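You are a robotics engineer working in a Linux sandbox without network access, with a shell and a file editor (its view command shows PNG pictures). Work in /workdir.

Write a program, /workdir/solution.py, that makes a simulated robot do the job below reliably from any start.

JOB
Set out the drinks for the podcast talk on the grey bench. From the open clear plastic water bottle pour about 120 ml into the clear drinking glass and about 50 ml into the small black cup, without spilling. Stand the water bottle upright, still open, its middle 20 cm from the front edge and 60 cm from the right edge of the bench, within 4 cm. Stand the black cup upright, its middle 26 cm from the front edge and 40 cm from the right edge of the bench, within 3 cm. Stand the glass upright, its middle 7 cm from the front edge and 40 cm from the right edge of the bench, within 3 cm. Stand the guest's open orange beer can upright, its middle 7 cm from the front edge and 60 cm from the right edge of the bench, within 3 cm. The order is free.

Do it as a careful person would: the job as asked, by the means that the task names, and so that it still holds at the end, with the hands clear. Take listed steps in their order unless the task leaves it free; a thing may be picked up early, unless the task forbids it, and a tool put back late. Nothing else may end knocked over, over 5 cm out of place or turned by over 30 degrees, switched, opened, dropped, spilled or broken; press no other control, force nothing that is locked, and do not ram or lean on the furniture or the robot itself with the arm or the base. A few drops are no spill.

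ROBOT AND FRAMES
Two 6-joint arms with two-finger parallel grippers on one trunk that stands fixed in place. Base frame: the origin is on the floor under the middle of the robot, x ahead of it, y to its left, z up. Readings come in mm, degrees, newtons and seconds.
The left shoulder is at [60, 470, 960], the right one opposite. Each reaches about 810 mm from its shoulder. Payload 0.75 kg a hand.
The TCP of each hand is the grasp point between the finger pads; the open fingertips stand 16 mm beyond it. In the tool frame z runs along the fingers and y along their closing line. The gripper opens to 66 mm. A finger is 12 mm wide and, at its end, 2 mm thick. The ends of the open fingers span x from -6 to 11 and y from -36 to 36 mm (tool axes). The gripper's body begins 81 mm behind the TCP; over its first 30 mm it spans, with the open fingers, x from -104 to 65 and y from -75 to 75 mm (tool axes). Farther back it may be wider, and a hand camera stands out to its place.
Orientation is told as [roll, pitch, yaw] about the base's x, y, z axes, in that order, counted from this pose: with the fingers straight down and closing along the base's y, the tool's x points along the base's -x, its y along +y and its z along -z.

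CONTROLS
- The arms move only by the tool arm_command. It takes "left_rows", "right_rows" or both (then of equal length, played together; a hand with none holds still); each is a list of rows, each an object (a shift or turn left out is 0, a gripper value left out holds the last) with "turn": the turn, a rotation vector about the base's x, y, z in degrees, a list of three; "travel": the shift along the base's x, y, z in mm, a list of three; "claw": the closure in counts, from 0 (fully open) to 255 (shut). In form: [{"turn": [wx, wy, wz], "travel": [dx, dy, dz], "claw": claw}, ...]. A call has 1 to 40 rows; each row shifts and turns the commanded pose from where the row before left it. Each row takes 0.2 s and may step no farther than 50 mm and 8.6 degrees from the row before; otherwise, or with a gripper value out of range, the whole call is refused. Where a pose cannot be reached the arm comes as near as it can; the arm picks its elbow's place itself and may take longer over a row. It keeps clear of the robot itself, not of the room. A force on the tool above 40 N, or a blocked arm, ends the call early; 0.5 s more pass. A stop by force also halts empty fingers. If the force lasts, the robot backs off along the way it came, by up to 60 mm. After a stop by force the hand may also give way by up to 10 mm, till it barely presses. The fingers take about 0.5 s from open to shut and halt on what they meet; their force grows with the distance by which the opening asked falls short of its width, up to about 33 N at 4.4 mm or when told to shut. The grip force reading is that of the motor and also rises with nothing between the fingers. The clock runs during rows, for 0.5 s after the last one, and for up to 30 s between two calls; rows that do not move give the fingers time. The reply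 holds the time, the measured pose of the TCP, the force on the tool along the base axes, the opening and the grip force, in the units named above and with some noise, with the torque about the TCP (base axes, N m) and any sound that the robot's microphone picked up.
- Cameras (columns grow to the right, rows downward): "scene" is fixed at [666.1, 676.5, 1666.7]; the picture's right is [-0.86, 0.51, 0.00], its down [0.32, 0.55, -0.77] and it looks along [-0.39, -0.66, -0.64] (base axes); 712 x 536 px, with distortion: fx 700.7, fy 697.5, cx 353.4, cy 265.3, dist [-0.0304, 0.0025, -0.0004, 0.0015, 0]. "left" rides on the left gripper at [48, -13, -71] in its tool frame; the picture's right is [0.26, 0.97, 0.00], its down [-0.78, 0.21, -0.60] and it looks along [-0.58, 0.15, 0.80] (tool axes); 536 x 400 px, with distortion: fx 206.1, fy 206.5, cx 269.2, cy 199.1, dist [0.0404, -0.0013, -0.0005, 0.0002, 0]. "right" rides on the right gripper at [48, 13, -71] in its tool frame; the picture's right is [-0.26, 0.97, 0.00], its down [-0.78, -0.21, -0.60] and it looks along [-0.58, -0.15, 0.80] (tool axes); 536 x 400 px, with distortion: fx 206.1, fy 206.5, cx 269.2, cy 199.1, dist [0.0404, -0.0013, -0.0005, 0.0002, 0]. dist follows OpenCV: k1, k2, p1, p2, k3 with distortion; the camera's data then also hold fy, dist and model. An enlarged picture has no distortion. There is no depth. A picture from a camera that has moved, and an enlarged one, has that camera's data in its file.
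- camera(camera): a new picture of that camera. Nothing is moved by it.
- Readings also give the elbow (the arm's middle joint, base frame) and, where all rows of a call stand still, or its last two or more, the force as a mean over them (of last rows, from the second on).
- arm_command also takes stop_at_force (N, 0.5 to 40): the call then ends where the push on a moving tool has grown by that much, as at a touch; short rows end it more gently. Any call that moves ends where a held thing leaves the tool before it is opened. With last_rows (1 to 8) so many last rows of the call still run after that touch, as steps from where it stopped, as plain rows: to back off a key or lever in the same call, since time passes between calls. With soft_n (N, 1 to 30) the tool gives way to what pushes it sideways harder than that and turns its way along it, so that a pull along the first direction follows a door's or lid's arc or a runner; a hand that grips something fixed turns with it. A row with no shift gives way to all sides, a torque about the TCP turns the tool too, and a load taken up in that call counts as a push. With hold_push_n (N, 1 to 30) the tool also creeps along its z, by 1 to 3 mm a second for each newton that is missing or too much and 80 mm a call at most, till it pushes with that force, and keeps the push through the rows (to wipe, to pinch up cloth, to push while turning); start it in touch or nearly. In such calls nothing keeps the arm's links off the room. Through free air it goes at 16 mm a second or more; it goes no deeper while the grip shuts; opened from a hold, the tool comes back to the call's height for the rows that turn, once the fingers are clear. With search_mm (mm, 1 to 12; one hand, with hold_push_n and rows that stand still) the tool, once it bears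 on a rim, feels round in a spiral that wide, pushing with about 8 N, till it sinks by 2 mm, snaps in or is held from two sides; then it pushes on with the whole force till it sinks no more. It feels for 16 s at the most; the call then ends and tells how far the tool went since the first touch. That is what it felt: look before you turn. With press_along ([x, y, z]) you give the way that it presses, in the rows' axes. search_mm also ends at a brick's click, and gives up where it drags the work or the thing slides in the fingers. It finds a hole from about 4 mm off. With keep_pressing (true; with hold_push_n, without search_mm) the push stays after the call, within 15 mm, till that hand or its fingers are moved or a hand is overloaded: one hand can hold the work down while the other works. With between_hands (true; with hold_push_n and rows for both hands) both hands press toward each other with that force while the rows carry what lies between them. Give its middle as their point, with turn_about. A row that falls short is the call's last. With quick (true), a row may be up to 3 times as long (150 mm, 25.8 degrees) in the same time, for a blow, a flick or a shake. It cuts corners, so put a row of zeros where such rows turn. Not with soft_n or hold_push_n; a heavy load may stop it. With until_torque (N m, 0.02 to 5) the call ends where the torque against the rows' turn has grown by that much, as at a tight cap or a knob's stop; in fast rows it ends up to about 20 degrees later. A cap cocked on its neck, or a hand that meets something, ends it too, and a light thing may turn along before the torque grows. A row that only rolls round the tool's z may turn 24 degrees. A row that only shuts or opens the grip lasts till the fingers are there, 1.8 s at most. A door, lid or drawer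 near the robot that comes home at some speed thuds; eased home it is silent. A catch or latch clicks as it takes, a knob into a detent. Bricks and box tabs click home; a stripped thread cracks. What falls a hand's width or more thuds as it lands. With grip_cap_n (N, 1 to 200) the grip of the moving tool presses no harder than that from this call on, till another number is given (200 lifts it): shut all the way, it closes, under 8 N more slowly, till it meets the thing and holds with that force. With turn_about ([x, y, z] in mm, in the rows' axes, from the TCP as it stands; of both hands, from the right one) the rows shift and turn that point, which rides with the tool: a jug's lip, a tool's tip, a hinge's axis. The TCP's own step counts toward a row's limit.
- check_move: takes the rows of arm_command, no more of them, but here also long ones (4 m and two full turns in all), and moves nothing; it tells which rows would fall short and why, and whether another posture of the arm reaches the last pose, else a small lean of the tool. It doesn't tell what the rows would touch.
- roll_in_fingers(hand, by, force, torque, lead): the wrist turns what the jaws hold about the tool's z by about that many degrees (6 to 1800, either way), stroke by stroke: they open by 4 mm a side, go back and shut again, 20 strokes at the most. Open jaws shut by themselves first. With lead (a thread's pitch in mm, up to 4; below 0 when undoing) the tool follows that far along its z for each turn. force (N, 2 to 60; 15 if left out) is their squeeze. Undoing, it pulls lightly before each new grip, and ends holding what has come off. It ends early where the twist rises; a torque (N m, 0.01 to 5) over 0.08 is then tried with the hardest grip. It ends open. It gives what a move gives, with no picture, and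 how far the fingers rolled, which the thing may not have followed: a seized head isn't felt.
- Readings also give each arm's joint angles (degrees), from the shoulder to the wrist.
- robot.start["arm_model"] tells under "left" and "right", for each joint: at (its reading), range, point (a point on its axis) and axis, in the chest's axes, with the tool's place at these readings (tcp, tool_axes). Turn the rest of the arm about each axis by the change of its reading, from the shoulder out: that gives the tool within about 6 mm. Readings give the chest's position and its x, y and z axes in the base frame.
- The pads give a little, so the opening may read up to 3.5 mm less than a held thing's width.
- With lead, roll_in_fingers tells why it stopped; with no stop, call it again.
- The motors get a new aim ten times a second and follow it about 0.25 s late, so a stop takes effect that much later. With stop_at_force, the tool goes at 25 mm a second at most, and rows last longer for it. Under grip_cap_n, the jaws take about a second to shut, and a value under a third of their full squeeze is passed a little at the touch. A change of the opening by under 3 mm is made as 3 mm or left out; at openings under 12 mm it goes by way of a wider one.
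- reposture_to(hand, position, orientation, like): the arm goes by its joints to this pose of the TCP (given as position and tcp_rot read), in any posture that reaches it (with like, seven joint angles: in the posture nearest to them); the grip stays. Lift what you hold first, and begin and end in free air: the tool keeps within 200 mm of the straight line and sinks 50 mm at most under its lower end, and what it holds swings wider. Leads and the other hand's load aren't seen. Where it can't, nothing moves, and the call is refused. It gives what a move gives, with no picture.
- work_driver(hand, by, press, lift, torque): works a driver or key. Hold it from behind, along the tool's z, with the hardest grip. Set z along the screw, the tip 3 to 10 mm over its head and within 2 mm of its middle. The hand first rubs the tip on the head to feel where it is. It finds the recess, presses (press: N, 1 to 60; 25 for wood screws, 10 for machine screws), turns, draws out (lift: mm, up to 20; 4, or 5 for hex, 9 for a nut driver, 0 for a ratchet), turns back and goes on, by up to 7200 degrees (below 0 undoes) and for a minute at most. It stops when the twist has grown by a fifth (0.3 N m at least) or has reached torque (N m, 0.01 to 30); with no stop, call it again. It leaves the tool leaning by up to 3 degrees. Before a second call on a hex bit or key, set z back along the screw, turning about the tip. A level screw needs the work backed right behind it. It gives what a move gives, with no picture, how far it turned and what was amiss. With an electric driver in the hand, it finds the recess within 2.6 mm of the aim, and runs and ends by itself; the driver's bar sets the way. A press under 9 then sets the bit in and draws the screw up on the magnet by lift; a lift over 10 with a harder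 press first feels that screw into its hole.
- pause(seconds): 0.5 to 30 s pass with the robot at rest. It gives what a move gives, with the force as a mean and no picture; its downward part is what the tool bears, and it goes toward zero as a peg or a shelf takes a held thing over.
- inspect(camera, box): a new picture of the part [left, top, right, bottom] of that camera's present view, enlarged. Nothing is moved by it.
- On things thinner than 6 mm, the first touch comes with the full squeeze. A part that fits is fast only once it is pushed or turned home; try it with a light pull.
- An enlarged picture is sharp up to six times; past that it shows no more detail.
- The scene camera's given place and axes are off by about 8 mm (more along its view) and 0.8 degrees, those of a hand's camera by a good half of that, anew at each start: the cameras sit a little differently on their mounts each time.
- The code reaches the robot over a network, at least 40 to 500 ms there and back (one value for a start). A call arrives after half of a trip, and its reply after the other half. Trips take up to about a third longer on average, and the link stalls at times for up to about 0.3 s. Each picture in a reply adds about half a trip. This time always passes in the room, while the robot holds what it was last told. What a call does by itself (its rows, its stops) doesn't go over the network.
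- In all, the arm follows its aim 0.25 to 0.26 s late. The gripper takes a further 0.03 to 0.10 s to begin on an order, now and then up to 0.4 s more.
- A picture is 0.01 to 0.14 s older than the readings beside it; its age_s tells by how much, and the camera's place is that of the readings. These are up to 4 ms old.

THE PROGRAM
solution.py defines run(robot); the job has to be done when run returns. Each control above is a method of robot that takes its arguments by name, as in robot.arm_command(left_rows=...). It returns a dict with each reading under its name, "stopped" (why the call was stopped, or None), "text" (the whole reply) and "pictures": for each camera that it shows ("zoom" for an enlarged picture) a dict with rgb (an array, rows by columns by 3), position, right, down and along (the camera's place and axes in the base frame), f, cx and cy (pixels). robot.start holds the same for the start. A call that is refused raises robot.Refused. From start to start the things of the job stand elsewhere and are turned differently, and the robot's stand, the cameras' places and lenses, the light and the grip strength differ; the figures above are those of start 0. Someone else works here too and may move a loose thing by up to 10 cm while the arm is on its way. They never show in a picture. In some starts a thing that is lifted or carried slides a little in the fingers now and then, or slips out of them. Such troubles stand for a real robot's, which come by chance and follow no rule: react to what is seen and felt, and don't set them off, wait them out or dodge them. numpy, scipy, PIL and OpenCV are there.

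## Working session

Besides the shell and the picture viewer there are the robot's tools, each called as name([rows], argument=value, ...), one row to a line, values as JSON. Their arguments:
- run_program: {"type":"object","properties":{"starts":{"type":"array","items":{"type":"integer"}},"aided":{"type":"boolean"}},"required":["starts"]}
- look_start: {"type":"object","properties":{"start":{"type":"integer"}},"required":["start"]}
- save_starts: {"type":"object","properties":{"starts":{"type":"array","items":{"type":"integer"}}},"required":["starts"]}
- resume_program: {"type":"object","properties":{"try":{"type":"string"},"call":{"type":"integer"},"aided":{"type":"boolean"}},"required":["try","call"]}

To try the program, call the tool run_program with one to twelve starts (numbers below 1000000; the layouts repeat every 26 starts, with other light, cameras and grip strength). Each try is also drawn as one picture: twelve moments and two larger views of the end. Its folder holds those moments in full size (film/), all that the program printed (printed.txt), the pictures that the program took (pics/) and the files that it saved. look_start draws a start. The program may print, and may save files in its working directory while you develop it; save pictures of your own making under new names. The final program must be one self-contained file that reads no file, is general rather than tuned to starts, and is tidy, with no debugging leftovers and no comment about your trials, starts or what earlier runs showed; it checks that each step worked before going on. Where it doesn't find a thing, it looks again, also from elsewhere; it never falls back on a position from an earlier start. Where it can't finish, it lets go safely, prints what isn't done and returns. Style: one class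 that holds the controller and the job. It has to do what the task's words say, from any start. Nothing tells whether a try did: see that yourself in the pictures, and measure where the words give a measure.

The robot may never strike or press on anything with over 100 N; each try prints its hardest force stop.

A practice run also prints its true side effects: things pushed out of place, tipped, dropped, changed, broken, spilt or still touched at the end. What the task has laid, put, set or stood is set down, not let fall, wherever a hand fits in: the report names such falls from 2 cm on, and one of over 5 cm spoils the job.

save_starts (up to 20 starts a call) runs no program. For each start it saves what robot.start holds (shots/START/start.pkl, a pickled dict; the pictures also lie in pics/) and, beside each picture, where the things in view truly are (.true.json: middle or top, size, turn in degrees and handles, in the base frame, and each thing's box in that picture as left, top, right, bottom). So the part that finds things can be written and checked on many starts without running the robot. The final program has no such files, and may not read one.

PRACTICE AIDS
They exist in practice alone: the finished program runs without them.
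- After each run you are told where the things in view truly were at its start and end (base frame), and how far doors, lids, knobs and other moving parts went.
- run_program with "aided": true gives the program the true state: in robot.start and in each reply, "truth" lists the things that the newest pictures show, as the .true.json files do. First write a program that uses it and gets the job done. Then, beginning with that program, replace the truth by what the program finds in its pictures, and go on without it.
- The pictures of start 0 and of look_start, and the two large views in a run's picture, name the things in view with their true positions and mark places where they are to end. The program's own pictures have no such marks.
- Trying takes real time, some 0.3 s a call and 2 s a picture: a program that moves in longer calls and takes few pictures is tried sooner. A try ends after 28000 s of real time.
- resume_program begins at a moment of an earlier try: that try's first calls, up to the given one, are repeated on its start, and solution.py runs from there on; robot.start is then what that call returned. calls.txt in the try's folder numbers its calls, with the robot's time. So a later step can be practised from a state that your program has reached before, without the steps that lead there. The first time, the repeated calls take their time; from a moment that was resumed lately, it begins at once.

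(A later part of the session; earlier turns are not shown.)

View /workdir/runs/028_start32/film.png

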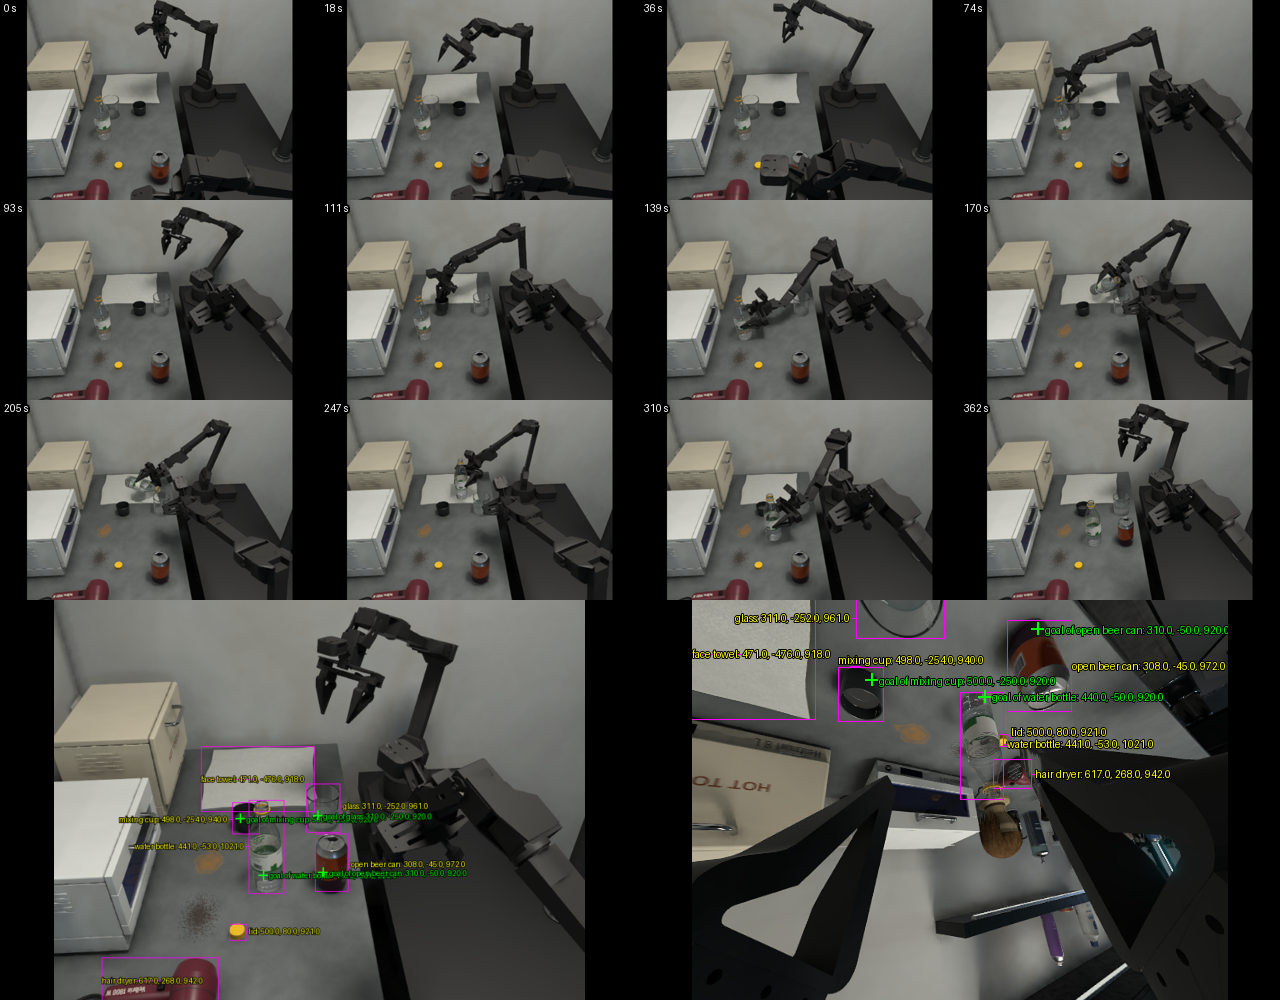

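```bash
cd /workdir && ls src dev runs | head -120
```

```text
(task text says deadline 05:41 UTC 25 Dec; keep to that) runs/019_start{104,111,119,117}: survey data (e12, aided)
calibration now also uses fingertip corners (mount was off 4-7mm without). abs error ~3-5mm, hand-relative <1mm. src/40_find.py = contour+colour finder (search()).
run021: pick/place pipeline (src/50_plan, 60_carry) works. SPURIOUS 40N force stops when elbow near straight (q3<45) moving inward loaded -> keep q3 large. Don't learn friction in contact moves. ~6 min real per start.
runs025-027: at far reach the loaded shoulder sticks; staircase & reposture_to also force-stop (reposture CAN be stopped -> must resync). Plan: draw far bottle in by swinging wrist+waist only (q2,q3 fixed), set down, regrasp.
dev:
b.sh
ba.py
cal2.py
core.py
dbg.py
e1.py
e10.py
e11.py
e12.py
e13.py
e14.py
e15.py
e16.py
e17.py
e18.py
e2.py
e3.py
e4.py
e5.py
e6.py
e7.py
e8.py
e9.py
geo.py
lib.py
ls.py
lv.py
m.png
m0.png
m1.png
m2.png
m3.png
m4.png
mont.py
pba.py
pba1.py
pba2.py
ring.py
sp.py
sv.py
t.py
t2.py
t3.py
tc.py
tf.py
tf2.py
tf3.py
tp.py
truth.py
up.py
vis.py
x.sh

runs:
003_start3
004_start4
005_start10
005_start4
006_start10
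007_start10
008_start10
009_start10
010_start10
011_start10
011_start4
011_start5
012_start10
013_start10
014_start10
015_start10
016_start10
017_start10
018_start10
019_start104
019_start111
019_start117
019_start119
020_start10
021_start30
021_start41
022_start30
023_start30
024_start30
025_start30
026_start30
027_start30
028_start32
028_start56

src:
00_head.py
10_motion.py
20_cam.py
30_calib.py
40_find.py
50_plan.py
60_carry.py
70_pour.py
```

```bash
cd /workdir && cat src/00_head.py src/10_motion.py src/20_cam.py
```

```text
"""Sets out the drinks on the bench: pours water into a glass and a cup and stands
glass, cup, bottle and can on their places.

Lengths are in mm, angles in degrees, volumes in ml, all in the robot's base frame.
"""
import heapq
import itertools

import cv2
import numpy as np
from scipy.spatial.transform import Rotation

# The arms: link lengths, joint ranges, and the signs that turn readings into model angles.
SHOULDER = {"left": np.array([60.0, 470.0, 960.0]), "right": np.array([60.0, -470.0, 960.0])}
UPPER_ARM, FOREARM, HAND, ELBOW_KINK = 305.9, 300.0, 199.7, 11.25
JOINT_RANGE = np.array([[-175, 175], [-104, 70], [2, 178], [-175, 175], [-105, 126], [-175, 175.0]])
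JOINT_SIGN = {"right": np.ones(6), "left": np.array([-1, 1, 1, -1, 1, -1.0])}
FINGERS_DOWN = np.diag([-1.0, 1.0, -1.0])
WRIST_TO_TOOL = np.array([[0, 0, 1.0], [0, 1, 0], [-1, 0, 0]])
CAMERA_PLACE = {"left": np.array([48, -13, -71.0]), "right": np.array([48, 13, -71.0])}
CAMERA_AXES = {hand: np.array([[-0.2588 * s, 0.9659, 0.0], [-0.7799, -0.209 * s, -0.59],
                               [-0.57, -0.1527 * s, 0.8074]]).T for hand, s in (("left", -1), ("right", 1))}
FINGERTIPS = np.array([[8.0, -33.0, 15.0], [8.0, 33.0, 15.0]])
# The hand in its tool frame. A finger's y counts outward from its pad; balls are (x, y, z, radius).
FINGER_CORNERS = np.array([[-4, 0, 16], [9, 0, 16], [-13, 0, -62], [-13, 30, -62], [14, 25, -20], [16, 42, -60.0]])
FINGER_BALLS = np.array([[3, 1, 10, 6], [2, 5, -10, 10], [0, 11, -30, 17], [-12, 14, -55, 16], [12, 14, -55, 16.0]])
HAND_BALLS = np.array([[x, y, -96, 20] for x in (-10, 10) for y in (-58, -29, 0, 29, 58)]
                      + [[50, -10, -78, 17], [50, 10, -78, 17], [-55, 0, -120, 22], [-85, 0, -115, 30],
                         [0, 0, -135, 36], [0, 0, -170, 36], [0, 0, -200, 38.0]])
UP = np.array([0.0, 0.0, 1.0])
BENCH = 915.0
# Boxes that the arms keep out of, from the bench's front right corner: the bench itself,
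# the wall beside it, and the strips along its back where the appliances and tools stand.
KEEP_OUT = np.array([[[0, -999, -999], [999, 2500, 6]], [[-999, -999, -999], [999, -10, 999]],
                     [[405, 0, 0], [999, 2500, 330]], [[270, 820, 0], [999, 2500, 85]],
                     [[305, 1060, 0], [999, 2500, 250]]], float)

# The job: each thing's distance from the front and from the right edge, and the leeway; the drinks.
GOALS = {"glass": (70, 400, 30), "cup": (260, 400, 30), "bottle": (200, 600, 40), "can": (70, 600, 30)}
DRINKS = {"glass": 120.0, "cup": 50.0}

# The things. rims: circles that show, as (radius, height, degrees to either side of the near point);
# wall: two (radius, height) of the outline; paint: (colour, radius, lowest, highest, degrees).
THINGS = {
    "glass": {"radius": 38.7, "height": 92, "sure": 0.3, "rims": [(37.4, 92, 180), (37.4, 92, 174), (32.5, 12.5, 180)],
              "wall": [(35.2, 5), (38.6, 88)], "paint": []},
    "cup": {"radius": 31.5, "height": 50, "sure": 0.55, "rims": [(30.4, 50, 180), (29, 0.5, 75)],
            "wall": [(29.2, 4), (31.3, 46)], "paint": [("dark", 30, 10, 42, 55)]},
    "can": {"radius": 32.7, "height": 115, "sure": 0.35, "rims": [(26.3, 115, 180), (32.7, 98.5, 70)],
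            "wall": [(32.7, 15), (32.7, 95)], "paint": [("orange", 32.7, 50, 92, 55)]},
    "bottle": {"radius": 32.2, "height": 213, "sure": 0.25, "rims": [(15.6, 199.3, 120), (32.2, 61.5, 70), (32.2, 111.5, 70)],
               "wall": [(32.2, 65), (32.2, 108)],
               "paint": [("yellow", 15, 199.3, 199.3, 100), ("green", 32.2, 63.5, 63.5, 55)]}}

# How the things are held. Glass and cup are pinched by the rim, since the jaws don't span them.
# offsets: the TCP from the foot (ahead, left, up); swing: the liked azimuth off the arm's plane;
# stations: the far look, the near look and the point over the thing, as (back along the fingers, up);
# bend: with a straighter elbow, friction reads as an overload when the arm draws the load in.
RIM_GRIP = {"hand": "right", "branch": 1, "dips": (60, 50, 72, 40), "swing": 0, "opening": 30, "widths": (1.5, 12),
            "stations": [(190, 20), (75, 15), (0, 32)], "bend": 50}
GRIPS = {
    "glass": {**RIM_GRIP, "offsets": [(0, -37.4, 84), (0, 37.4, 84)], "load": 2.0},
    "cup": {**RIM_GRIP, "offsets": [(0, -30.4, 42), (0, 30.4, 42)], "load": 0.3},
    "can": {"hand": "left", "branch": 1, "dips": (45, 35, 55), "swing": 0, "opening": 66, "widths": (58, 65.5),
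            "stations": [(190, 20), (100, 10), (0, 50)], "offsets": [(0, 0, 85)], "load": 3.0, "bend": 55},
    "bottle": {"hand": "right", "branch": -1, "dips": (10, 3), "swing": -15, "opening": 66, "widths": (50, 64.5),
               "stations": [(190, 90), (100, 55), (0, 72)], "offsets": [(3, 0, 90)], "load": 3.5, "bend": 72}}
LIFT = 32.0

# Insides, as heights and the radii there.
BORES = {"glass": ([12.5, 92], [32.3, 36]), "cup": ([3, 50], [27, 29.4]),
         "bottle": ([2, 10, 135, 150, 170, 190, 212.5], [26, 30.7, 30.7, 26.2, 18.2, 11.8, 10.8])}
# How water shows against a vessel's far wall: the weights of log red, green and blue, the least
# step in that tint, and the angle from above at which it is best seen.
WATER = {"glass": {"tint": (-1, 0, 1), "step": 0.018, "elevations": (20, 24, 16)},
         "cup": {"tint": (0.4, 0.3, 0.3), "step": 0.2, "elevations": (42, 39, 36)}}

# Postures from which the hand cameras look the bench over; they turn every wrist joint both ways.
SURVEY = {
    "right": [(22, -38, 112, -22, 95, 80), (12, -26, 100, -14, 90, 112), (5, -45, 128, 36, 62, -49),
              (18, -20, 91, 8, 72, -106), (21, 15, 42, 17, 105, -66), (16, -26, 108, 40, 41, 56),
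              (30, -22, 105, -42, 50, 110), (53, 1, 67, -5, 89, 58), (45, 5, 62, -25, 75, -45)],
    "left": [(-15, -21, 95, -31, 91, -15), (-32, -38, 118, -18, 55, 22), (-36, -13, 85, -1, 69, 94),
             (-42, 15, 45, -10, 100, 40), (-25, -19, 103, -45, 38, -49), (-50, -30, 115, 45, 42, -110),
             (-57, 10, 55, -1, 85, -38), (-50, 5, 62, 25, 75, 45)]}
REST = np.array([0.0, -22.0, 85.0, 0.0, 85.0, 0.0])


def turn(vector):
    """Rotation matrix of a rotation vector in degrees."""
    return cv2.Rodrigues(np.radians(np.asarray(vector, float)))[0]


def turn_vector(matrix):
    return Rotation.from_matrix(matrix).as_rotvec(degrees=True)


def unit(vector):
    return vector / (np.linalg.norm(vector, axis=-1, keepdims=True) + 1e-12)


def heading(azimuth):
    return np.array([np.cos(np.radians(azimuth)), np.sin(np.radians(azimuth)), 0.0])


def bearing(vector):
    return np.degrees(np.arctan2(vector[1], vector[0]))


def pointing(azimuth, dip):
    """Tool axes with the fingers along an azimuth, dipped below the level, closing level."""
    return turn([0, 0, azimuth]) @ turn([0, dip - 90, 0]) @ FINGERS_DOWN


def links(hand, q):
    """Elbow, wrist, TCP and tool axes of an arm at the joint angles q."""
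    waist = turn([0, 0, q[0]])
    elbow = SHOULDER[hand] + waist @ turn([0, q[1] + ELBOW_KINK, 0])[:, 2] * UPPER_ARM
    forearm = waist @ turn([0, q[1] + q[2] - 90, 0])
    wrist = elbow + forearm[:, 0] * FOREARM
    axes = forearm @ turn([q[3], 0, 0]) @ turn([0, q[4], 0]) @ turn([q[5], 0, 0]) @ WRIST_TO_TOOL
    return elbow, wrist, wrist + axes[:, 2] * HAND, axes


def forward(hand, q):
    return links(hand, q)[2:]


def inverse(hand, place, axes, branch):
    """Joint angles for a tool pose, with the wrist bent the way of branch's sign; None if too far."""
    wrist = place - axes[:, 2] * HAND - SHOULDER[hand]
    cosine = (wrist @ wrist - UPPER_ARM ** 2 - FOREARM ** 2) / (2 * UPPER_ARM * FOREARM)
    if abs(cosine) > 1:
        return None
    bend = np.arccos(cosine)
    rise = (np.arctan2(wrist[2], np.hypot(*wrist[:2]))
            + np.arctan2(FOREARM * np.sin(bend), UPPER_ARM + FOREARM * cosine))
    q = [bearing(wrist), 90 - np.degrees(rise) - ELBOW_KINK, np.degrees(bend) + ELBOW_KINK]
    rest = (turn([0, 0, q[0]]) @ turn([0, q[1] + q[2] - 90, 0])).T @ axes @ WRIST_TO_TOOL.T
    sign = 1 if branch >= 0 else -1
    return np.r_[q, np.degrees([np.arctan2(sign * rest[1, 0], -sign * rest[2, 0]),
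                                sign * np.arccos(np.clip(rest[0, 0], -1, 1)),
                                np.arctan2(sign * rest[0, 1], sign * rest[0, 2])])]


def joint_room(q):
    """Degrees left before a joint reaches its limit or the wrist is straight."""
    if q is None:
        return -np.inf
    return min((q - JOINT_RANGE[:, 0]).min(), (JOINT_RANGE[:, 1] - q).min(), abs(q[4]) - 5)


def content(name, level):
    """What an upright vessel holds up to a level."""
    heights = np.linspace(BORES[name][0][0], level, 50)
    return np.pi * np.mean(np.interp(heights, *BORES[name]) ** 2) * (level - heights[0]) / 1000


def retained(tilt):
    """What the bottle can hold at a tilt."""
    heights = np.arange(BORES["bottle"][0][0], BORES["bottle"][0][-1] + 0.1, 0.5)
    radii = np.interp(heights, *BORES["bottle"])
    cosine, sine = np.cos(np.radians(tilt)), np.sin(np.radians(tilt))
    weir = (heights * cosine - radii * sine)[heights > 135].max()
    dry = np.clip((heights * cosine - weir) / (radii * sine + 1e-9), -1, 1)
    return np.sum(radii ** 2 * (np.arccos(dry) - dry * np.sqrt(1 - dry ** 2))) * 0.5 / 1000


def project(view, points):
    """Pixels of base-frame points in a view; points behind the camera land far outside."""
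    local = (np.asarray(points, float) - view["place"]) @ view["axes"]
    plane = np.where(local[..., 2:] > 5, local[..., :2] / np.maximum(local[..., 2:], 5), 9.0)
    return view["centre"] + plane * view["focal"]


def sight(view, pixels):
    """Base-frame unit rays through pixels of a view."""
    plane = (np.asarray(pixels, float) - view["centre"]) / view["focal"]
    return unit(np.concatenate([plane, np.ones_like(plane[..., :1])], -1)) @ view["axes"].T


class DrinksJob:
    """The controller of both arms and the cameras, and the job itself."""

    def __init__(self, robot):
        self.robot = robot
        self.state = robot.start
        self.joint_error = {hand: np.zeros(6) for hand in SHOULDER}
        self.mount_error = {camera: np.zeros(6) for camera in ("left", "right", "scene")}
        self.command = {hand: None for hand in SHOULDER}
        self.friction = {hand: np.zeros((2, 6)) for hand in SHOULDER}
        self.load = {hand: 0.0 for hand in SHOULDER}
        self.touching = False
        self.corner = None
        self.at = {}
        self.hold = None
        self.poured = {name: 0.0 for name in DRINKS}
        self.dry_tilt = 40.0

    # ------------------------------------------------------------------ motion

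    def read_joints(self, hand):
        """Joint angles as the motors count them, taken from the steadier pose reading."""
        angles = np.delete(self.state[hand + "_joint angles"], 2) * JOINT_SIGN[hand]
        axes = Rotation.from_euler("xyz", self.state[hand + "_tcp_rot"], degrees=True).as_matrix()
        q = inverse(hand, np.array(self.state[hand + "_position"]), axes @ FINGERS_DOWN, angles[4])
        return q if q is not None and np.abs(q - angles).max() < 1 else angles

    def joints(self, hand):
        return self.read_joints(hand) + self.joint_error[hand]

    def pose(self, hand):
        return forward(hand, self.joints(hand))

    def opening(self, hand):
        return self.state[hand + "_gripper_width"]

    def reposture(self, hand, q):
        """Moves through free air to a posture, which may lie on the wrist's other branch."""
        q = q - self.joint_error[hand]
        place, axes = forward(hand, q)
        self.state = self.robot.reposture_to(
            hand=hand, position=place.tolist(), like=np.insert(q * JOINT_SIGN[hand], 2, 0).tolist(),
            orientation=Rotation.from_matrix(axes @ FINGERS_DOWN).as_euler("xyz", degrees=True).tolist())
        self.command[hand] = q
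        if self.state["stopped"]:
            self.command[hand] = self.read_joints(hand)
            raise RuntimeError(f"the {hand} arm was {self.state['stopped']}")

    def lead(self, hand, q):
        """How far each joint's command has to lie from it to move it down (row 0) or up (row 1)."""
        height = forward(hand, q)[0][2]
        lever = np.array([forward(hand, q + step)[0][2] - height for step in np.eye(6) * 0.0573])
        bare = np.array([[-0.2, -0.75 - 2.8 * abs(lever[1]), -0.5 - 1.1 * abs(lever[2]), -0.2, -0.3, -0.2],
                         [0.2, 0.0, 0.1, 0.4, 0.2, 0.3]])
        weight = self.load[hand] * lever * [0, 0.3, 0.3, 1.5, 1.5, 1.5]
        return bare + weight + 0.4 * np.abs(weight) * [[-1], [1]] + self.friction[hand]

    def send(self, hand, commands, width=None):
        """Plays joint commands, one row each or more where a row would be too long."""
        rows = []
        place, axes = forward(hand, self.command[hand])
        for q in commands:
            next_place, next_axes = forward(hand, q)
            travel, twist = next_place - place, turn_vector(next_axes @ axes.T)
            count = int(max(np.linalg.norm(travel) / 49, np.linalg.norm(twist) / 8.5)) + 1
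            row = {"travel": (travel / count).tolist(), "turn": (twist / count).tolist()}
            rows += [row if width is None else {**row, "claw": round(255 * (1 - width / 66))}] * count
            place, axes = next_place, next_axes
        self.command[hand] = commands[-1]
        for first in range(0, len(rows), 40):
            self.state = self.robot.arm_command(**{hand + "_rows": rows[first:first + 40]})
            if self.state["stopped"] or "out of reach" in self.state["text"]:
                self.reposture(hand, self.joints(hand) + self.lead(hand, self.joints(hand)).mean(0))
                return False
        return True

    def follow(self, hand, postures, width=None):
        """Runs through postures, leading each joint by its sag and friction. False if stopped."""
        start = self.joints(hand)
        anchor, way, commands = start, np.zeros(6, int), []
        for q in postures:
            moving = np.abs(q - anchor) > [0.03, 0.12, 0.12, 0.15, 0.12, 0.1]
            way = np.where(moving, np.sign(q - anchor), way).astype(int)
            anchor = np.where(moving, q, anchor)
            down, up = self.lead(hand, q)
            lead = np.where(way > 0, up, np.where(way < 0, down, (up + down) / 2))
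            commands.append(q - self.joint_error[hand] + lead)
        if not self.send(hand, commands, width):
            return False
        miss = np.clip(postures[-1] - self.joints(hand), -1, 1)
        for joint in np.flatnonzero(way * (not self.touching)):
            self.friction[hand][int(way[joint] > 0), joint] += 0.6 * miss[joint]
        self.friction[hand] = np.clip(self.friction[hand], -1, 1)
        return True

    def line(self, hand, start, place, axes, step=30, pivot=np.zeros(3)):
        """Postures along which the tool point pivot runs straight from start to a pose; None if it can't."""
        first_place, first_axes = forward(hand, start)
        twist = turn_vector(axes @ first_axes.T)
        count = int(max(np.linalg.norm(place - first_place) / step, np.linalg.norm(twist) / (2 + step / 8))) + 1
        begin, end = first_place + first_axes @ pivot, place + axes @ pivot
        postures = []
        for share in np.arange(1, count + 1) / count:
            between = turn(twist * share) @ first_axes
            q = inverse(hand, begin + (end - begin) * share - between @ pivot, between, start[4])
            if joint_room(q) < 2 or np.abs(q - (postures or [start])[-1]).max() > 60:
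                return None
            postures.append(q)
        return postures

    def move(self, hand, place, axes, step=30, within=None, pivot=np.zeros(3), width=None):
        """Straight move, step mm a row, corrected until it ends within so many mm. False if stopped."""
        for _ in range(1 if within is None else 6):
            postures = self.line(hand, self.joints(hand), place, axes, step, pivot)
            if postures is None:
                raise RuntimeError(f"the {hand} arm can't reach {np.round(place)}")
            if not self.follow(hand, postures, width):
                return False
            if within is None or np.linalg.norm((self.pose(hand)[0] - place) * [1, 1, 0.4]) < within:
                break
        return True

    def grip(self, hand, width):
        """Sets the opening; 0 shuts with the whole force."""
        self.send(hand, [self.command[hand]] * 3, width)

    # ----------------------------------------------------------------- cameras

    def photograph(self, camera, box=None):
        """A new view of a camera, or of a box in it; free of distortion, with its true pose."""
        if box is None:
            picture = self.robot.camera(camera=camera)["pictures"][camera]
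        else:
            picture = self.robot.inspect(camera=camera, box=[int(v) for v in box])["pictures"]["zoom"]
        focal = np.array([picture["f"], picture.get("fy", picture["f"])])
        image = np.ascontiguousarray(picture["rgb"])
        if "dist" in picture:
            lens = np.array([[focal[0], 0, picture["cx"]], [0, focal[1], picture["cy"]], [0, 0, 1]])
            maps = cv2.initUndistortRectifyMap(lens, np.asarray(picture["dist"]), None, lens,
                                               image.shape[1::-1], cv2.CV_32FC1)
            image = cv2.remap(image, *maps, cv2.INTER_CUBIC, borderMode=cv2.BORDER_REPLICATE)
        axes = Rotation.from_matrix(np.stack([picture[k] for k in ("right", "down", "along")], 1)).as_matrix()
        view = {"camera": camera, "image": image, "focal": focal,
                "centre": np.array([picture["cx"], picture["cy"]]),
                "read": (np.asarray(picture["position"], float), axes)}
        if camera != "scene":
            view.update(joints=self.read_joints(camera), opening=self.opening(camera))
        self.correct(view)
        return view

    def correct(self, view):
        """Puts a view's camera where the joint and mount errors found so far say it truly was."""
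        camera, (place, axes) = view["camera"], view["read"]
        mount = self.mount_error[camera]
        if camera == "scene":
            view["place"], view["axes"] = place + mount[:3], turn(mount[3:]) @ axes
            return
        read_place, read_axes = forward(camera, view["joints"])
        true_place, true_axes = forward(camera, view["joints"] + self.joint_error[camera])
        view["place"] = true_place + true_axes @ (read_axes.T @ (place - read_place) + mount[:3])
        view["axes"] = true_axes @ turn(mount[3:]) @ read_axes.T @ axes

    def enlarge(self, camera, point, radius):
        """An enlarged view of a ball round a point."""
        picture = self.robot.start["pictures"][camera]
        size = np.array(picture["rgb"].shape[1::-1])
        view = {"focal": picture["f"], "centre": np.array([picture["cx"], picture["cy"]])}
        if camera == "scene":
            view.update(place=picture["position"], axes=np.stack([picture[k] for k in ("right", "down", "along")], 1))
        else:
            tcp, tool = self.pose(camera)
            view.update(place=tcp + tool @ (CAMERA_PLACE[camera] + self.mount_error[camera][:3]),
                        axes=tool @ CAMERA_AXES[camera])
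        ray = (point - view["place"]) @ view["axes"]
        half = size * np.clip(radius * view["focal"] * np.linalg.norm(ray) / ray[2] ** 2 / size[1], 1 / 12, 0.5)
        middle = np.clip(project(view, point), half, size - half)
        return self.photograph(camera, np.round(np.r_[middle - half, middle + half]))

    def looking(self, hand, eye, target, roll=0.0, above=10.0):
        """Tool pose that has the hand's camera at eye and target so many degrees off the fingers' side."""
        ray = unit(np.asarray(target, float) - eye)
        axes = pointing(bearing(ray), np.degrees(np.arcsin(-ray[2])) + 35.2 - above)
        seen = axes @ CAMERA_AXES[hand] @ [0, -np.sin(np.radians(above)), np.cos(np.radians(above))]
        axes = turn(ray * roll) @ Rotation.align_vectors([ray], [seen])[0].as_matrix() @ axes
        return eye - axes @ CAMERA_PLACE[hand], axes

    def unhidden(self, view, margin=1.5):
        """Mask of the pixels that the picture's border and the camera's own fingers leave free."""
        mask = np.zeros(view["image"].shape[:2], np.uint8)
        mask[6:-6, 6:-6] = 1
        hand = view["camera"]
        if hand != "scene":
            tcp, tool = forward(hand, view["joints"] + self.joint_error[hand])
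            for side in (-1, 1):
                corners = (FINGER_CORNERS + [0, view["opening"] / 2, 0]) * [1, side, 1]
                corners = corners[:, None] + margin * np.array([[1, 1, 0], [1, -1, 0], [-1, 1, 0], [-1, -1, 0]])
                outline = project(view, tcp + corners.reshape(-1, 3) @ tool.T).astype(np.int32)
                cv2.fillConvexPoly(mask, cv2.convexHull(outline), 0)
        return mask

    @staticmethod
    def brightness(view):
        """A view's brightness, evened out between dim and bright light."""
        grey = view["image"].astype(np.float32).mean(2) + 2
        return np.clip(255 * (grey / np.percentile(grey, 98)) ** 0.6, 0, 255).astype(np.float32)
```

```bash
cd /workdir && cat src/30_calib.py src/40_find.py
```

```text
    # -------------------------------------------------------- self-calibration

    def landmarks(self, view):
        """Keypoint rays and descriptors, and the end rays of straight edges, in the camera's axes."""
        grey, mask = self.brightness(view).astype(np.uint8), self.unhidden(view, 9)
        own = dict(view, axes=np.eye(3))
        points, descriptors = cv2.SIFT_create(900, contrastThreshold=0.018).detectAndCompute(grey, mask)
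        descriptors = np.sqrt(descriptors / descriptors.sum(1, keepdims=True))
        ends = cv2.createLineSegmentDetector(cv2.LSD_REFINE_STD, 0.8, 0.7, 1.5).detect(grey)[0]
        ends = ends.reshape(-1, 2, 2) + 0.125
        length = np.linalg.norm(ends[:, 0] - ends[:, 1], axis=1)
        inner = np.clip(ends[:, :1] + np.array([[0.15], [0.5], [0.85]]) * (ends[:, 1:] - ends[:, :1]),
                        0, np.array(grey.shape[::-1]) - 1).astype(int)
        ends = ends[(length > 22) & mask[inner[..., 1], inner[..., 0]].all(1)]
        return sight(own, [np.subtract(p.pt, 0.25) for p in points]), descriptors, sight(own, ends)

    @staticmethod
    def pair_up(views, marks, gate):
        """Keypoints that look alike in two views and whose rays meet within gate degrees."""
        pairs = []
        for i, j in itertools.combinations(range(len(views)), 2):
            base = views[j]["place"] - views[i]["place"]
            one, two = marks[i][0] @ views[i]["axes"].T, marks[j][0] @ views[j]["axes"].T
            off = np.cross(unit(base), one) @ two.T
            ahead = (one @ unit(base))[:, None] - two @ unit(base)
            parallax = one @ two.T
            slack = np.radians(gate)
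            possible = (np.abs(off) < slack) & (ahead > -slack) & (parallax > 0.35)
            likeness = np.where(possible, marks[i][1] @ marks[j][1].T, 0)
            second, first = np.sort(np.c_[likeness, np.zeros(len(one))], 1)[:, -2:].T
            best = likeness.argmax(1)
            sure = ((first > 0.88) & (1 - first < 0.6 * (1 - np.maximum(second, 0.8)))
                    & (likeness.argmax(0)[best] == np.arange(len(one))))
            pairs += [(i, j, *marks[i][0][k], *marks[j][0][best[k]]) for k in np.flatnonzero(sure)]
        pairs = np.array(pairs).reshape(-1, 8)
        return pairs[:, 0].astype(int), pairs[:, 1].astype(int), pairs[:, 2:5], pairs[:, 5:]

    @staticmethod
    def fingertips(hand, views):
        """Rays, in the camera's axes, to the corners of the two open fingertips."""
        views = [view for view in views if view["camera"] == hand]
        backlit = np.percentile([view["image"].mean(2) for view in views], 80, 0).astype(np.float32)
        in_tool = dict(views[0], place=CAMERA_PLACE[hand], axes=CAMERA_AXES[hand])
        across, along = np.meshgrid(*[np.arange(-18, 18, 0.125)] * 2)
        corners = []
        for tip in FINGERTIPS:
            ray = unit(tip - CAMERA_PLACE[hand])
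            sideways = unit(np.cross(ray, [1.0, 0, 0]))
            pixels = project(in_tool, tip + across[..., None] * sideways + along[..., None] * np.cross(sideways, ray))
            patch = cv2.remap(backlit, pixels.astype(np.float32), None, cv2.INTER_CUBIC)
            dark = (patch < np.percentile(patch, [4, 70]).mean()).astype(np.uint8)
            _, parts, sizes, _ = cv2.connectedComponentsWithStats(dark)
            jut = np.where(parts == 1 + sizes[1:, cv2.CC_STAT_AREA].argmax(), along - np.sign(tip[1]) * across, -np.inf)
            corners.append(pixels.reshape(-1, 2)[jut.argmax()])
        return sight(dict(in_tool, axes=np.eye(3)), corners)

    def calibrate(self, views):
        """Finds the joints' zero errors and the cameras' mount errors from a set of views.

        The rays to one spot have to meet, most straight edges of the room run along the base's
        axes, and the fingertips are where the hand has them. Returns how many keypoint pairs agree.
        """
        marks = [self.landmarks(view) for view in views]
        owner = np.concatenate([np.full(len(mark[2]), k) for k, mark in enumerate(marks)])
        ends = np.concatenate([mark[2] for mark in marks])
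        sheets, middles = np.cross(ends[:, 0], ends[:, 1]), unit(ends.sum(1))
        sharpness = np.array([view["focal"][0] for view in views]).clip(None, 400) / 206
        tips = {hand: self.fingertips(hand, views) for hand in SHOULDER}
        hand_spread = [0.8, 0.25, 0.35, 2.5, 2.5, 2.5, 4, 4, 4, 0.4, 0.4, 0.4]
        spread = np.array(hand_spread * 2 + [8, 8, 8, 0.8, 0.8, 0.8])

        def adopt(errors):
            for hand, part in (("left", errors[:12]), ("right", errors[12:24])):
                self.joint_error[hand], self.mount_error[hand] = part[:6], part[6:]
            self.mount_error["scene"] = errors[24:]
            for view in views:
                self.correct(view)
            return np.array([view["place"] for view in views]), np.array([view["axes"] for view in views])

        def misfit(errors, first, second, one, two):
            places, axes = adopt(errors)
            one, two = np.einsum("nij,nj->ni", axes[first], one), np.einsum("nij,nj->ni", axes[second], two)
            base = unit(places[second] - places[first])
            lever = np.hypot(np.linalg.norm(np.cross(base, one), axis=1) / sharpness[second],
                             np.linalg.norm(np.cross(base, two), axis=1) / sharpness[first])
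            apart = np.einsum("ni,ni->n", np.cross(base, one), two) / (lever + 0.05)
            across = np.sqrt(np.maximum(1 - np.einsum("nij,nj->ni", axes[owner], middles) ** 2, 0.02))
            skew = np.einsum("nij,nj->ni", axes[owner], sheets) / across * sharpness[owner, None] / 1.5
            astray = []
            for hand in SHOULDER:
                view = next(view for view in views if view["camera"] == hand)
                tcp, tool = forward(hand, view["joints"] + self.joint_error[hand])
                astray += [*(unit(tcp + FINGERTIPS @ tool.T - view["place"]) @ view["axes"] - tips[hand]).ravel()]
            return np.degrees(np.r_[apart, skew[np.arange(len(skew)), np.abs(skew).argmin(1)], astray])

        errors = np.zeros(len(spread))
        adopt(errors)
        for gate, scales in ((7.0, (3.0, 2.0, 1.2, 0.8, 0.5, 0.3)), (1.0, (0.3, 0.2, 0.15)), (0.5, (0.12,) * 4)):
            pairs = self.pair_up(views, marks, gate)
            for scale in scales:
                residual = misfit(errors, *pairs)
                slope = np.array([misfit(errors + step, *pairs) - residual for step in np.diag(spread / 1000)]).T * 1000
                scale = np.repeat([scale, min(scale, 0.07 + scale / 5), 0.06], [len(pairs[0]), len(owner), 12])
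                shift = np.zeros(len(spread))
                for _ in range(8):
                    weight = 1.5 / scale ** 2 / (1 + ((residual + slope @ shift) / scale) ** 2 / 2) ** 2
                    weight[-12:] = scale[-12:] ** -2
                    shift = -np.linalg.solve((slope.T * weight) @ slope + np.eye(len(spread)),
                                             (slope.T * weight) @ residual + errors / spread)
                errors = errors + shift * spread
            adopt(errors)
        return int((np.abs(misfit(errors, *pairs)[:len(pairs[0])]) < 0.2).sum())


    # ---------------------------------------------------------- finding things

    @staticmethod
    def colours(view):
        """Maps, from 0 to 1, of the colours by which the things are known."""
        if "colours" not in view:
            red, green, blue = np.log(cv2.GaussianBlur(view["image"].astype(np.float32), (0, 0), 0.6) + 4).transpose(2, 0, 1)
            warm, cool = red - green, blue - green
            warm, cool = warm - np.median(warm), cool - np.median(cool)
            view["colours"] = {name: np.clip(share, 0, 1).astype(np.float32) for name, share in {
                "orange": np.minimum(warm - 0.25, -cool) * 4,
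                "yellow": np.minimum(-cool - 0.15, 0.55 - warm) * 3,
                "green": np.minimum(-warm - 0.08, -cool - 0.03) * 5,
                "dark": (np.percentile(green, 70) - green - 0.3) * 3 - np.abs(warm) * 3}.items()}
        return view["colours"]

    @staticmethod
    def edges(view, blur):
        """Edge strength and direction (as a doubled angle) per pixel, whatever the contrast."""
        if ("edges", blur) not in view:
            image = cv2.GaussianBlur(np.sqrt(view["image"].astype(np.float32) + 2), (0, 0), 0.5 + blur / 4)
            gx, gy = cv2.Scharr(image, -1, 1, 0), cv2.Scharr(image, -1, 0, 1)
            tensor = np.dstack([(gx * gx - gy * gy).sum(2), 2 * (gx * gy).sum(2), (gx * gx + gy * gy).sum(2)])
            tensor = cv2.GaussianBlur(tensor, (0, 0), blur)
            usual = cv2.GaussianBlur(tensor[..., 2], (0, 0), 2 * blur + 1) + 3 * np.median(tensor[..., 2])
            view["edges", blur] = tensor[..., :2] / np.sqrt(usual * (usual + tensor[..., 2]))[..., None]
        return view["edges", blur]

    @staticmethod
    def sample(layer, pixels):
        """Values of a picture layer at an array of rows of pixels; zero outside."""
        return np.concatenate([cv2.remap(layer, part.astype(np.float32), None, cv2.INTER_LINEAR)
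                               for part in np.array_split(pixels, len(pixels) // 30000 + 1)])

    def along_edges(self, view, points, tangents, blur):
        """How well the view's edges bear out a line at these points, and which points are in view."""
        pixels = project(view, points)
        way = project(view, points + tangents) - pixels
        doubled = np.stack([way[..., 1] ** 2 - way[..., 0] ** 2, -2 * way[..., 0] * way[..., 1]], -1)
        doubled /= np.linalg.norm(doubled, axis=-1, keepdims=True) + 1e-9
        seen = self.sample(self.unhidden(view), pixels)
        return (self.sample(self.edges(view, blur), pixels) * doubled).sum(-1) * seen, seen

    def likeness(self, view, name, places, slack, frames=np.eye(3)):
        """How much the view speaks for the thing at each place (turned by frames), and how much of it is in view."""
        thing, places, to_base = THINGS[name], places[:, None], np.swapaxes(frames, -1, -2)
        offset = (view["place"] - places) @ frames * [1, 1, 0]
        near, distance = unit(offset), np.linalg.norm(offset, axis=-1, keepdims=True)
        side = np.cross(UP, near)

        def surface(radius, height, angle):
            outward = near * np.cos(angle) + side * np.sin(angle)
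            return places + (outward * radius + UP * height) @ to_base, np.cross(UP, outward) @ to_base

        lines = [surface(radius, height, np.radians(np.linspace(-span, span, span // 12, endpoint=span < 170))[:, None])
                 for radius, height, span in thing["rims"]]
        radius, height = np.linspace(*thing["wall"], 6).T[..., None]
        for sign in (-1, 1):
            points = surface(radius, height, sign * np.arccos(np.minimum(radius / distance, 1)))[0]
            lines.append((points, unit(points[:, -1:] - points[:, :1]) + 0 * points))
        scale = view["focal"][0] / np.linalg.norm(view["place"] - lines[0][0].mean((0, 1)))
        blur = float(np.clip(round(slack * scale * 2) / 2, 1, 6))
        match, seen = self.along_edges(view, *(np.concatenate(part, 1) for part in zip(*lines)), blur)
        score, shown = match.mean(1), seen.mean(1)
        for colour, radius, lowest, highest, span in thing["paint"]:
            height = np.resize([lowest, highest, (lowest + highest) / 2], 9)[:, None]
            pixels = project(view, surface(radius, height, np.radians(np.linspace(-span, span, 9))[:, None])[0])
            paint = (self.sample(self.colours(view)[colour], pixels) - 0.4) * self.sample(self.unhidden(view), pixels)
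            score = score + 0.3 * paint.mean(1) / len(thing["paint"])
        return score, shown

    def search(self, views, name, middle, reach, slack=1.5):
        """The likeliest free place of a thing within reach of middle, and its score per view that shows it."""
        def best(middle, reach, step, count):
            xs, ys = (np.arange(-half, half + 0.01, step) for half in np.broadcast_to(reach, 2))
            places = middle + np.stack(np.meshgrid(xs, ys, [0.0]), -1).reshape(-1, 3)
            score, shown = np.sum([self.likeness(view, name, places, max(step / 2, slack)) for view in views], 0)
            grid = score - 0.5 * THINGS[name]["sure"] * shown
            for other, place in self.at.items():
                grid[(other != name) & (np.linalg.norm(places - place, axis=1) < 55)] = -9
            grid = grid.reshape(len(ys), len(xs)).astype(np.float32)
            peaks = np.flatnonzero(grid == cv2.dilate(grid, np.ones((7, 7))))
            return [(grid.flat[k], places[k], score[k] / max(shown[k], 0.6))
                    for k in peaks[np.argsort(-grid.flat[peaks])[:count]]]

        found = max((best(peak[1], 5, 1.0, 1)[0] for peak in best(middle, reach, 4.0, 4)), key=lambda peak: peak[0])
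        return best(found[1], 1.0, 0.2, 1)[0][1:]

    def find_bench(self, views):
        """The bench's front right corner, from the straight edges at the height of its top; None if unclear."""
        def support(xs, ys, way):
            points = np.stack(np.broadcast_arrays(xs, ys, BENCH), -1)
            return sum(self.along_edges(view, points, way, 1.0)[0].mean(1) for view in views)

        xs, ys = np.arange(150.0, 450.0), np.arange(-950.0, -450.0)
        front = support(xs[:, None], np.linspace(-500, 300, 80), [0, 1, 0])
        along = xs[front.argmax()] + np.r_[np.linspace(5, 70, 40), np.linspace(80, 400, 25)]
        right = support(along, ys[:, None], [1, 0, 0])
        if min(front.max(), right.max()) < 1.5:
            return None
        return np.array([xs[front.argmax()], ys[right.argmax()], BENCH])

    def survey(self):
        """Looks the bench over, calibrates arms and cameras by those views, and finds the bench and the things."""
        views = []
        for shift in ([0] * 6, [6, 3, -3, 8, -6, -30], [-6, 3, -3, -8, 6, 30]):
            for hand, postures in SURVEY.items():
                for posture in postures:
                    self.reposture(hand, np.add(posture, shift, dtype=float))
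                    views.append(self.photograph(hand))
                self.reposture(hand, REST)
            views.append(self.photograph("scene"))
            views = views[-27:]
            self.at = {}
            self.corner = self.find_bench(views) if self.calibrate(views) > 150 else None
            if self.corner is None:
                continue
            for name in ("can", "cup", "bottle", "glass"):
                place, score = self.search(views, name, self.corner + [210, 650, 0], (200, 400))
                if score > 0.6 * THINGS[name]["sure"]:
                    self.at[name] = place
            if len(self.at) == len(THINGS):
                return
        missing = ["bench"] if self.corner is None else [name for name in THINGS if name not in self.at]
        raise RuntimeError(f"the {' and the '.join(missing)} can't be found")

    def look_out(self, hand, aside=0.0):
        """Holds a hand high and drawn in, its camera towards the things."""
        waist = bearing(self.corner + [170, 540, 0] - SHOULDER[hand]) + aside
        self.travel(hand, np.r_[waist, REST[1:]])

    def refresh(self):
        """Looks with all cameras where the things stand now; returns the names of those that weren't seen."""
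        middle = self.corner + [190, 580, 60]
        views = [self.enlarge(camera, middle, 330) for camera in ("left", "right", "scene")]
        unseen = []
        for name, last in list(self.at.items()):
            place, score = self.search(views, name, last, 8)
            if score < 1.3 * THINGS[name]["sure"]:
                elsewhere, better = self.search(views, name, last, 130)
                if better > score + 0.1:
                    place, score = elsewhere, better
            if score > THINGS[name]["sure"]:
                self.at[name] = place
            else:
                unseen.append(name)
        return unseen

    def look_round(self):
        """Finds all things anew, from several sides if need be."""
        unseen = set(self.at)
        for aside in (0, -20, 20):
            for hand in SHOULDER:
                self.look_out(hand, aside)
            unseen &= set(self.refresh())
            if not unseen:
                return
        self.survey()
```

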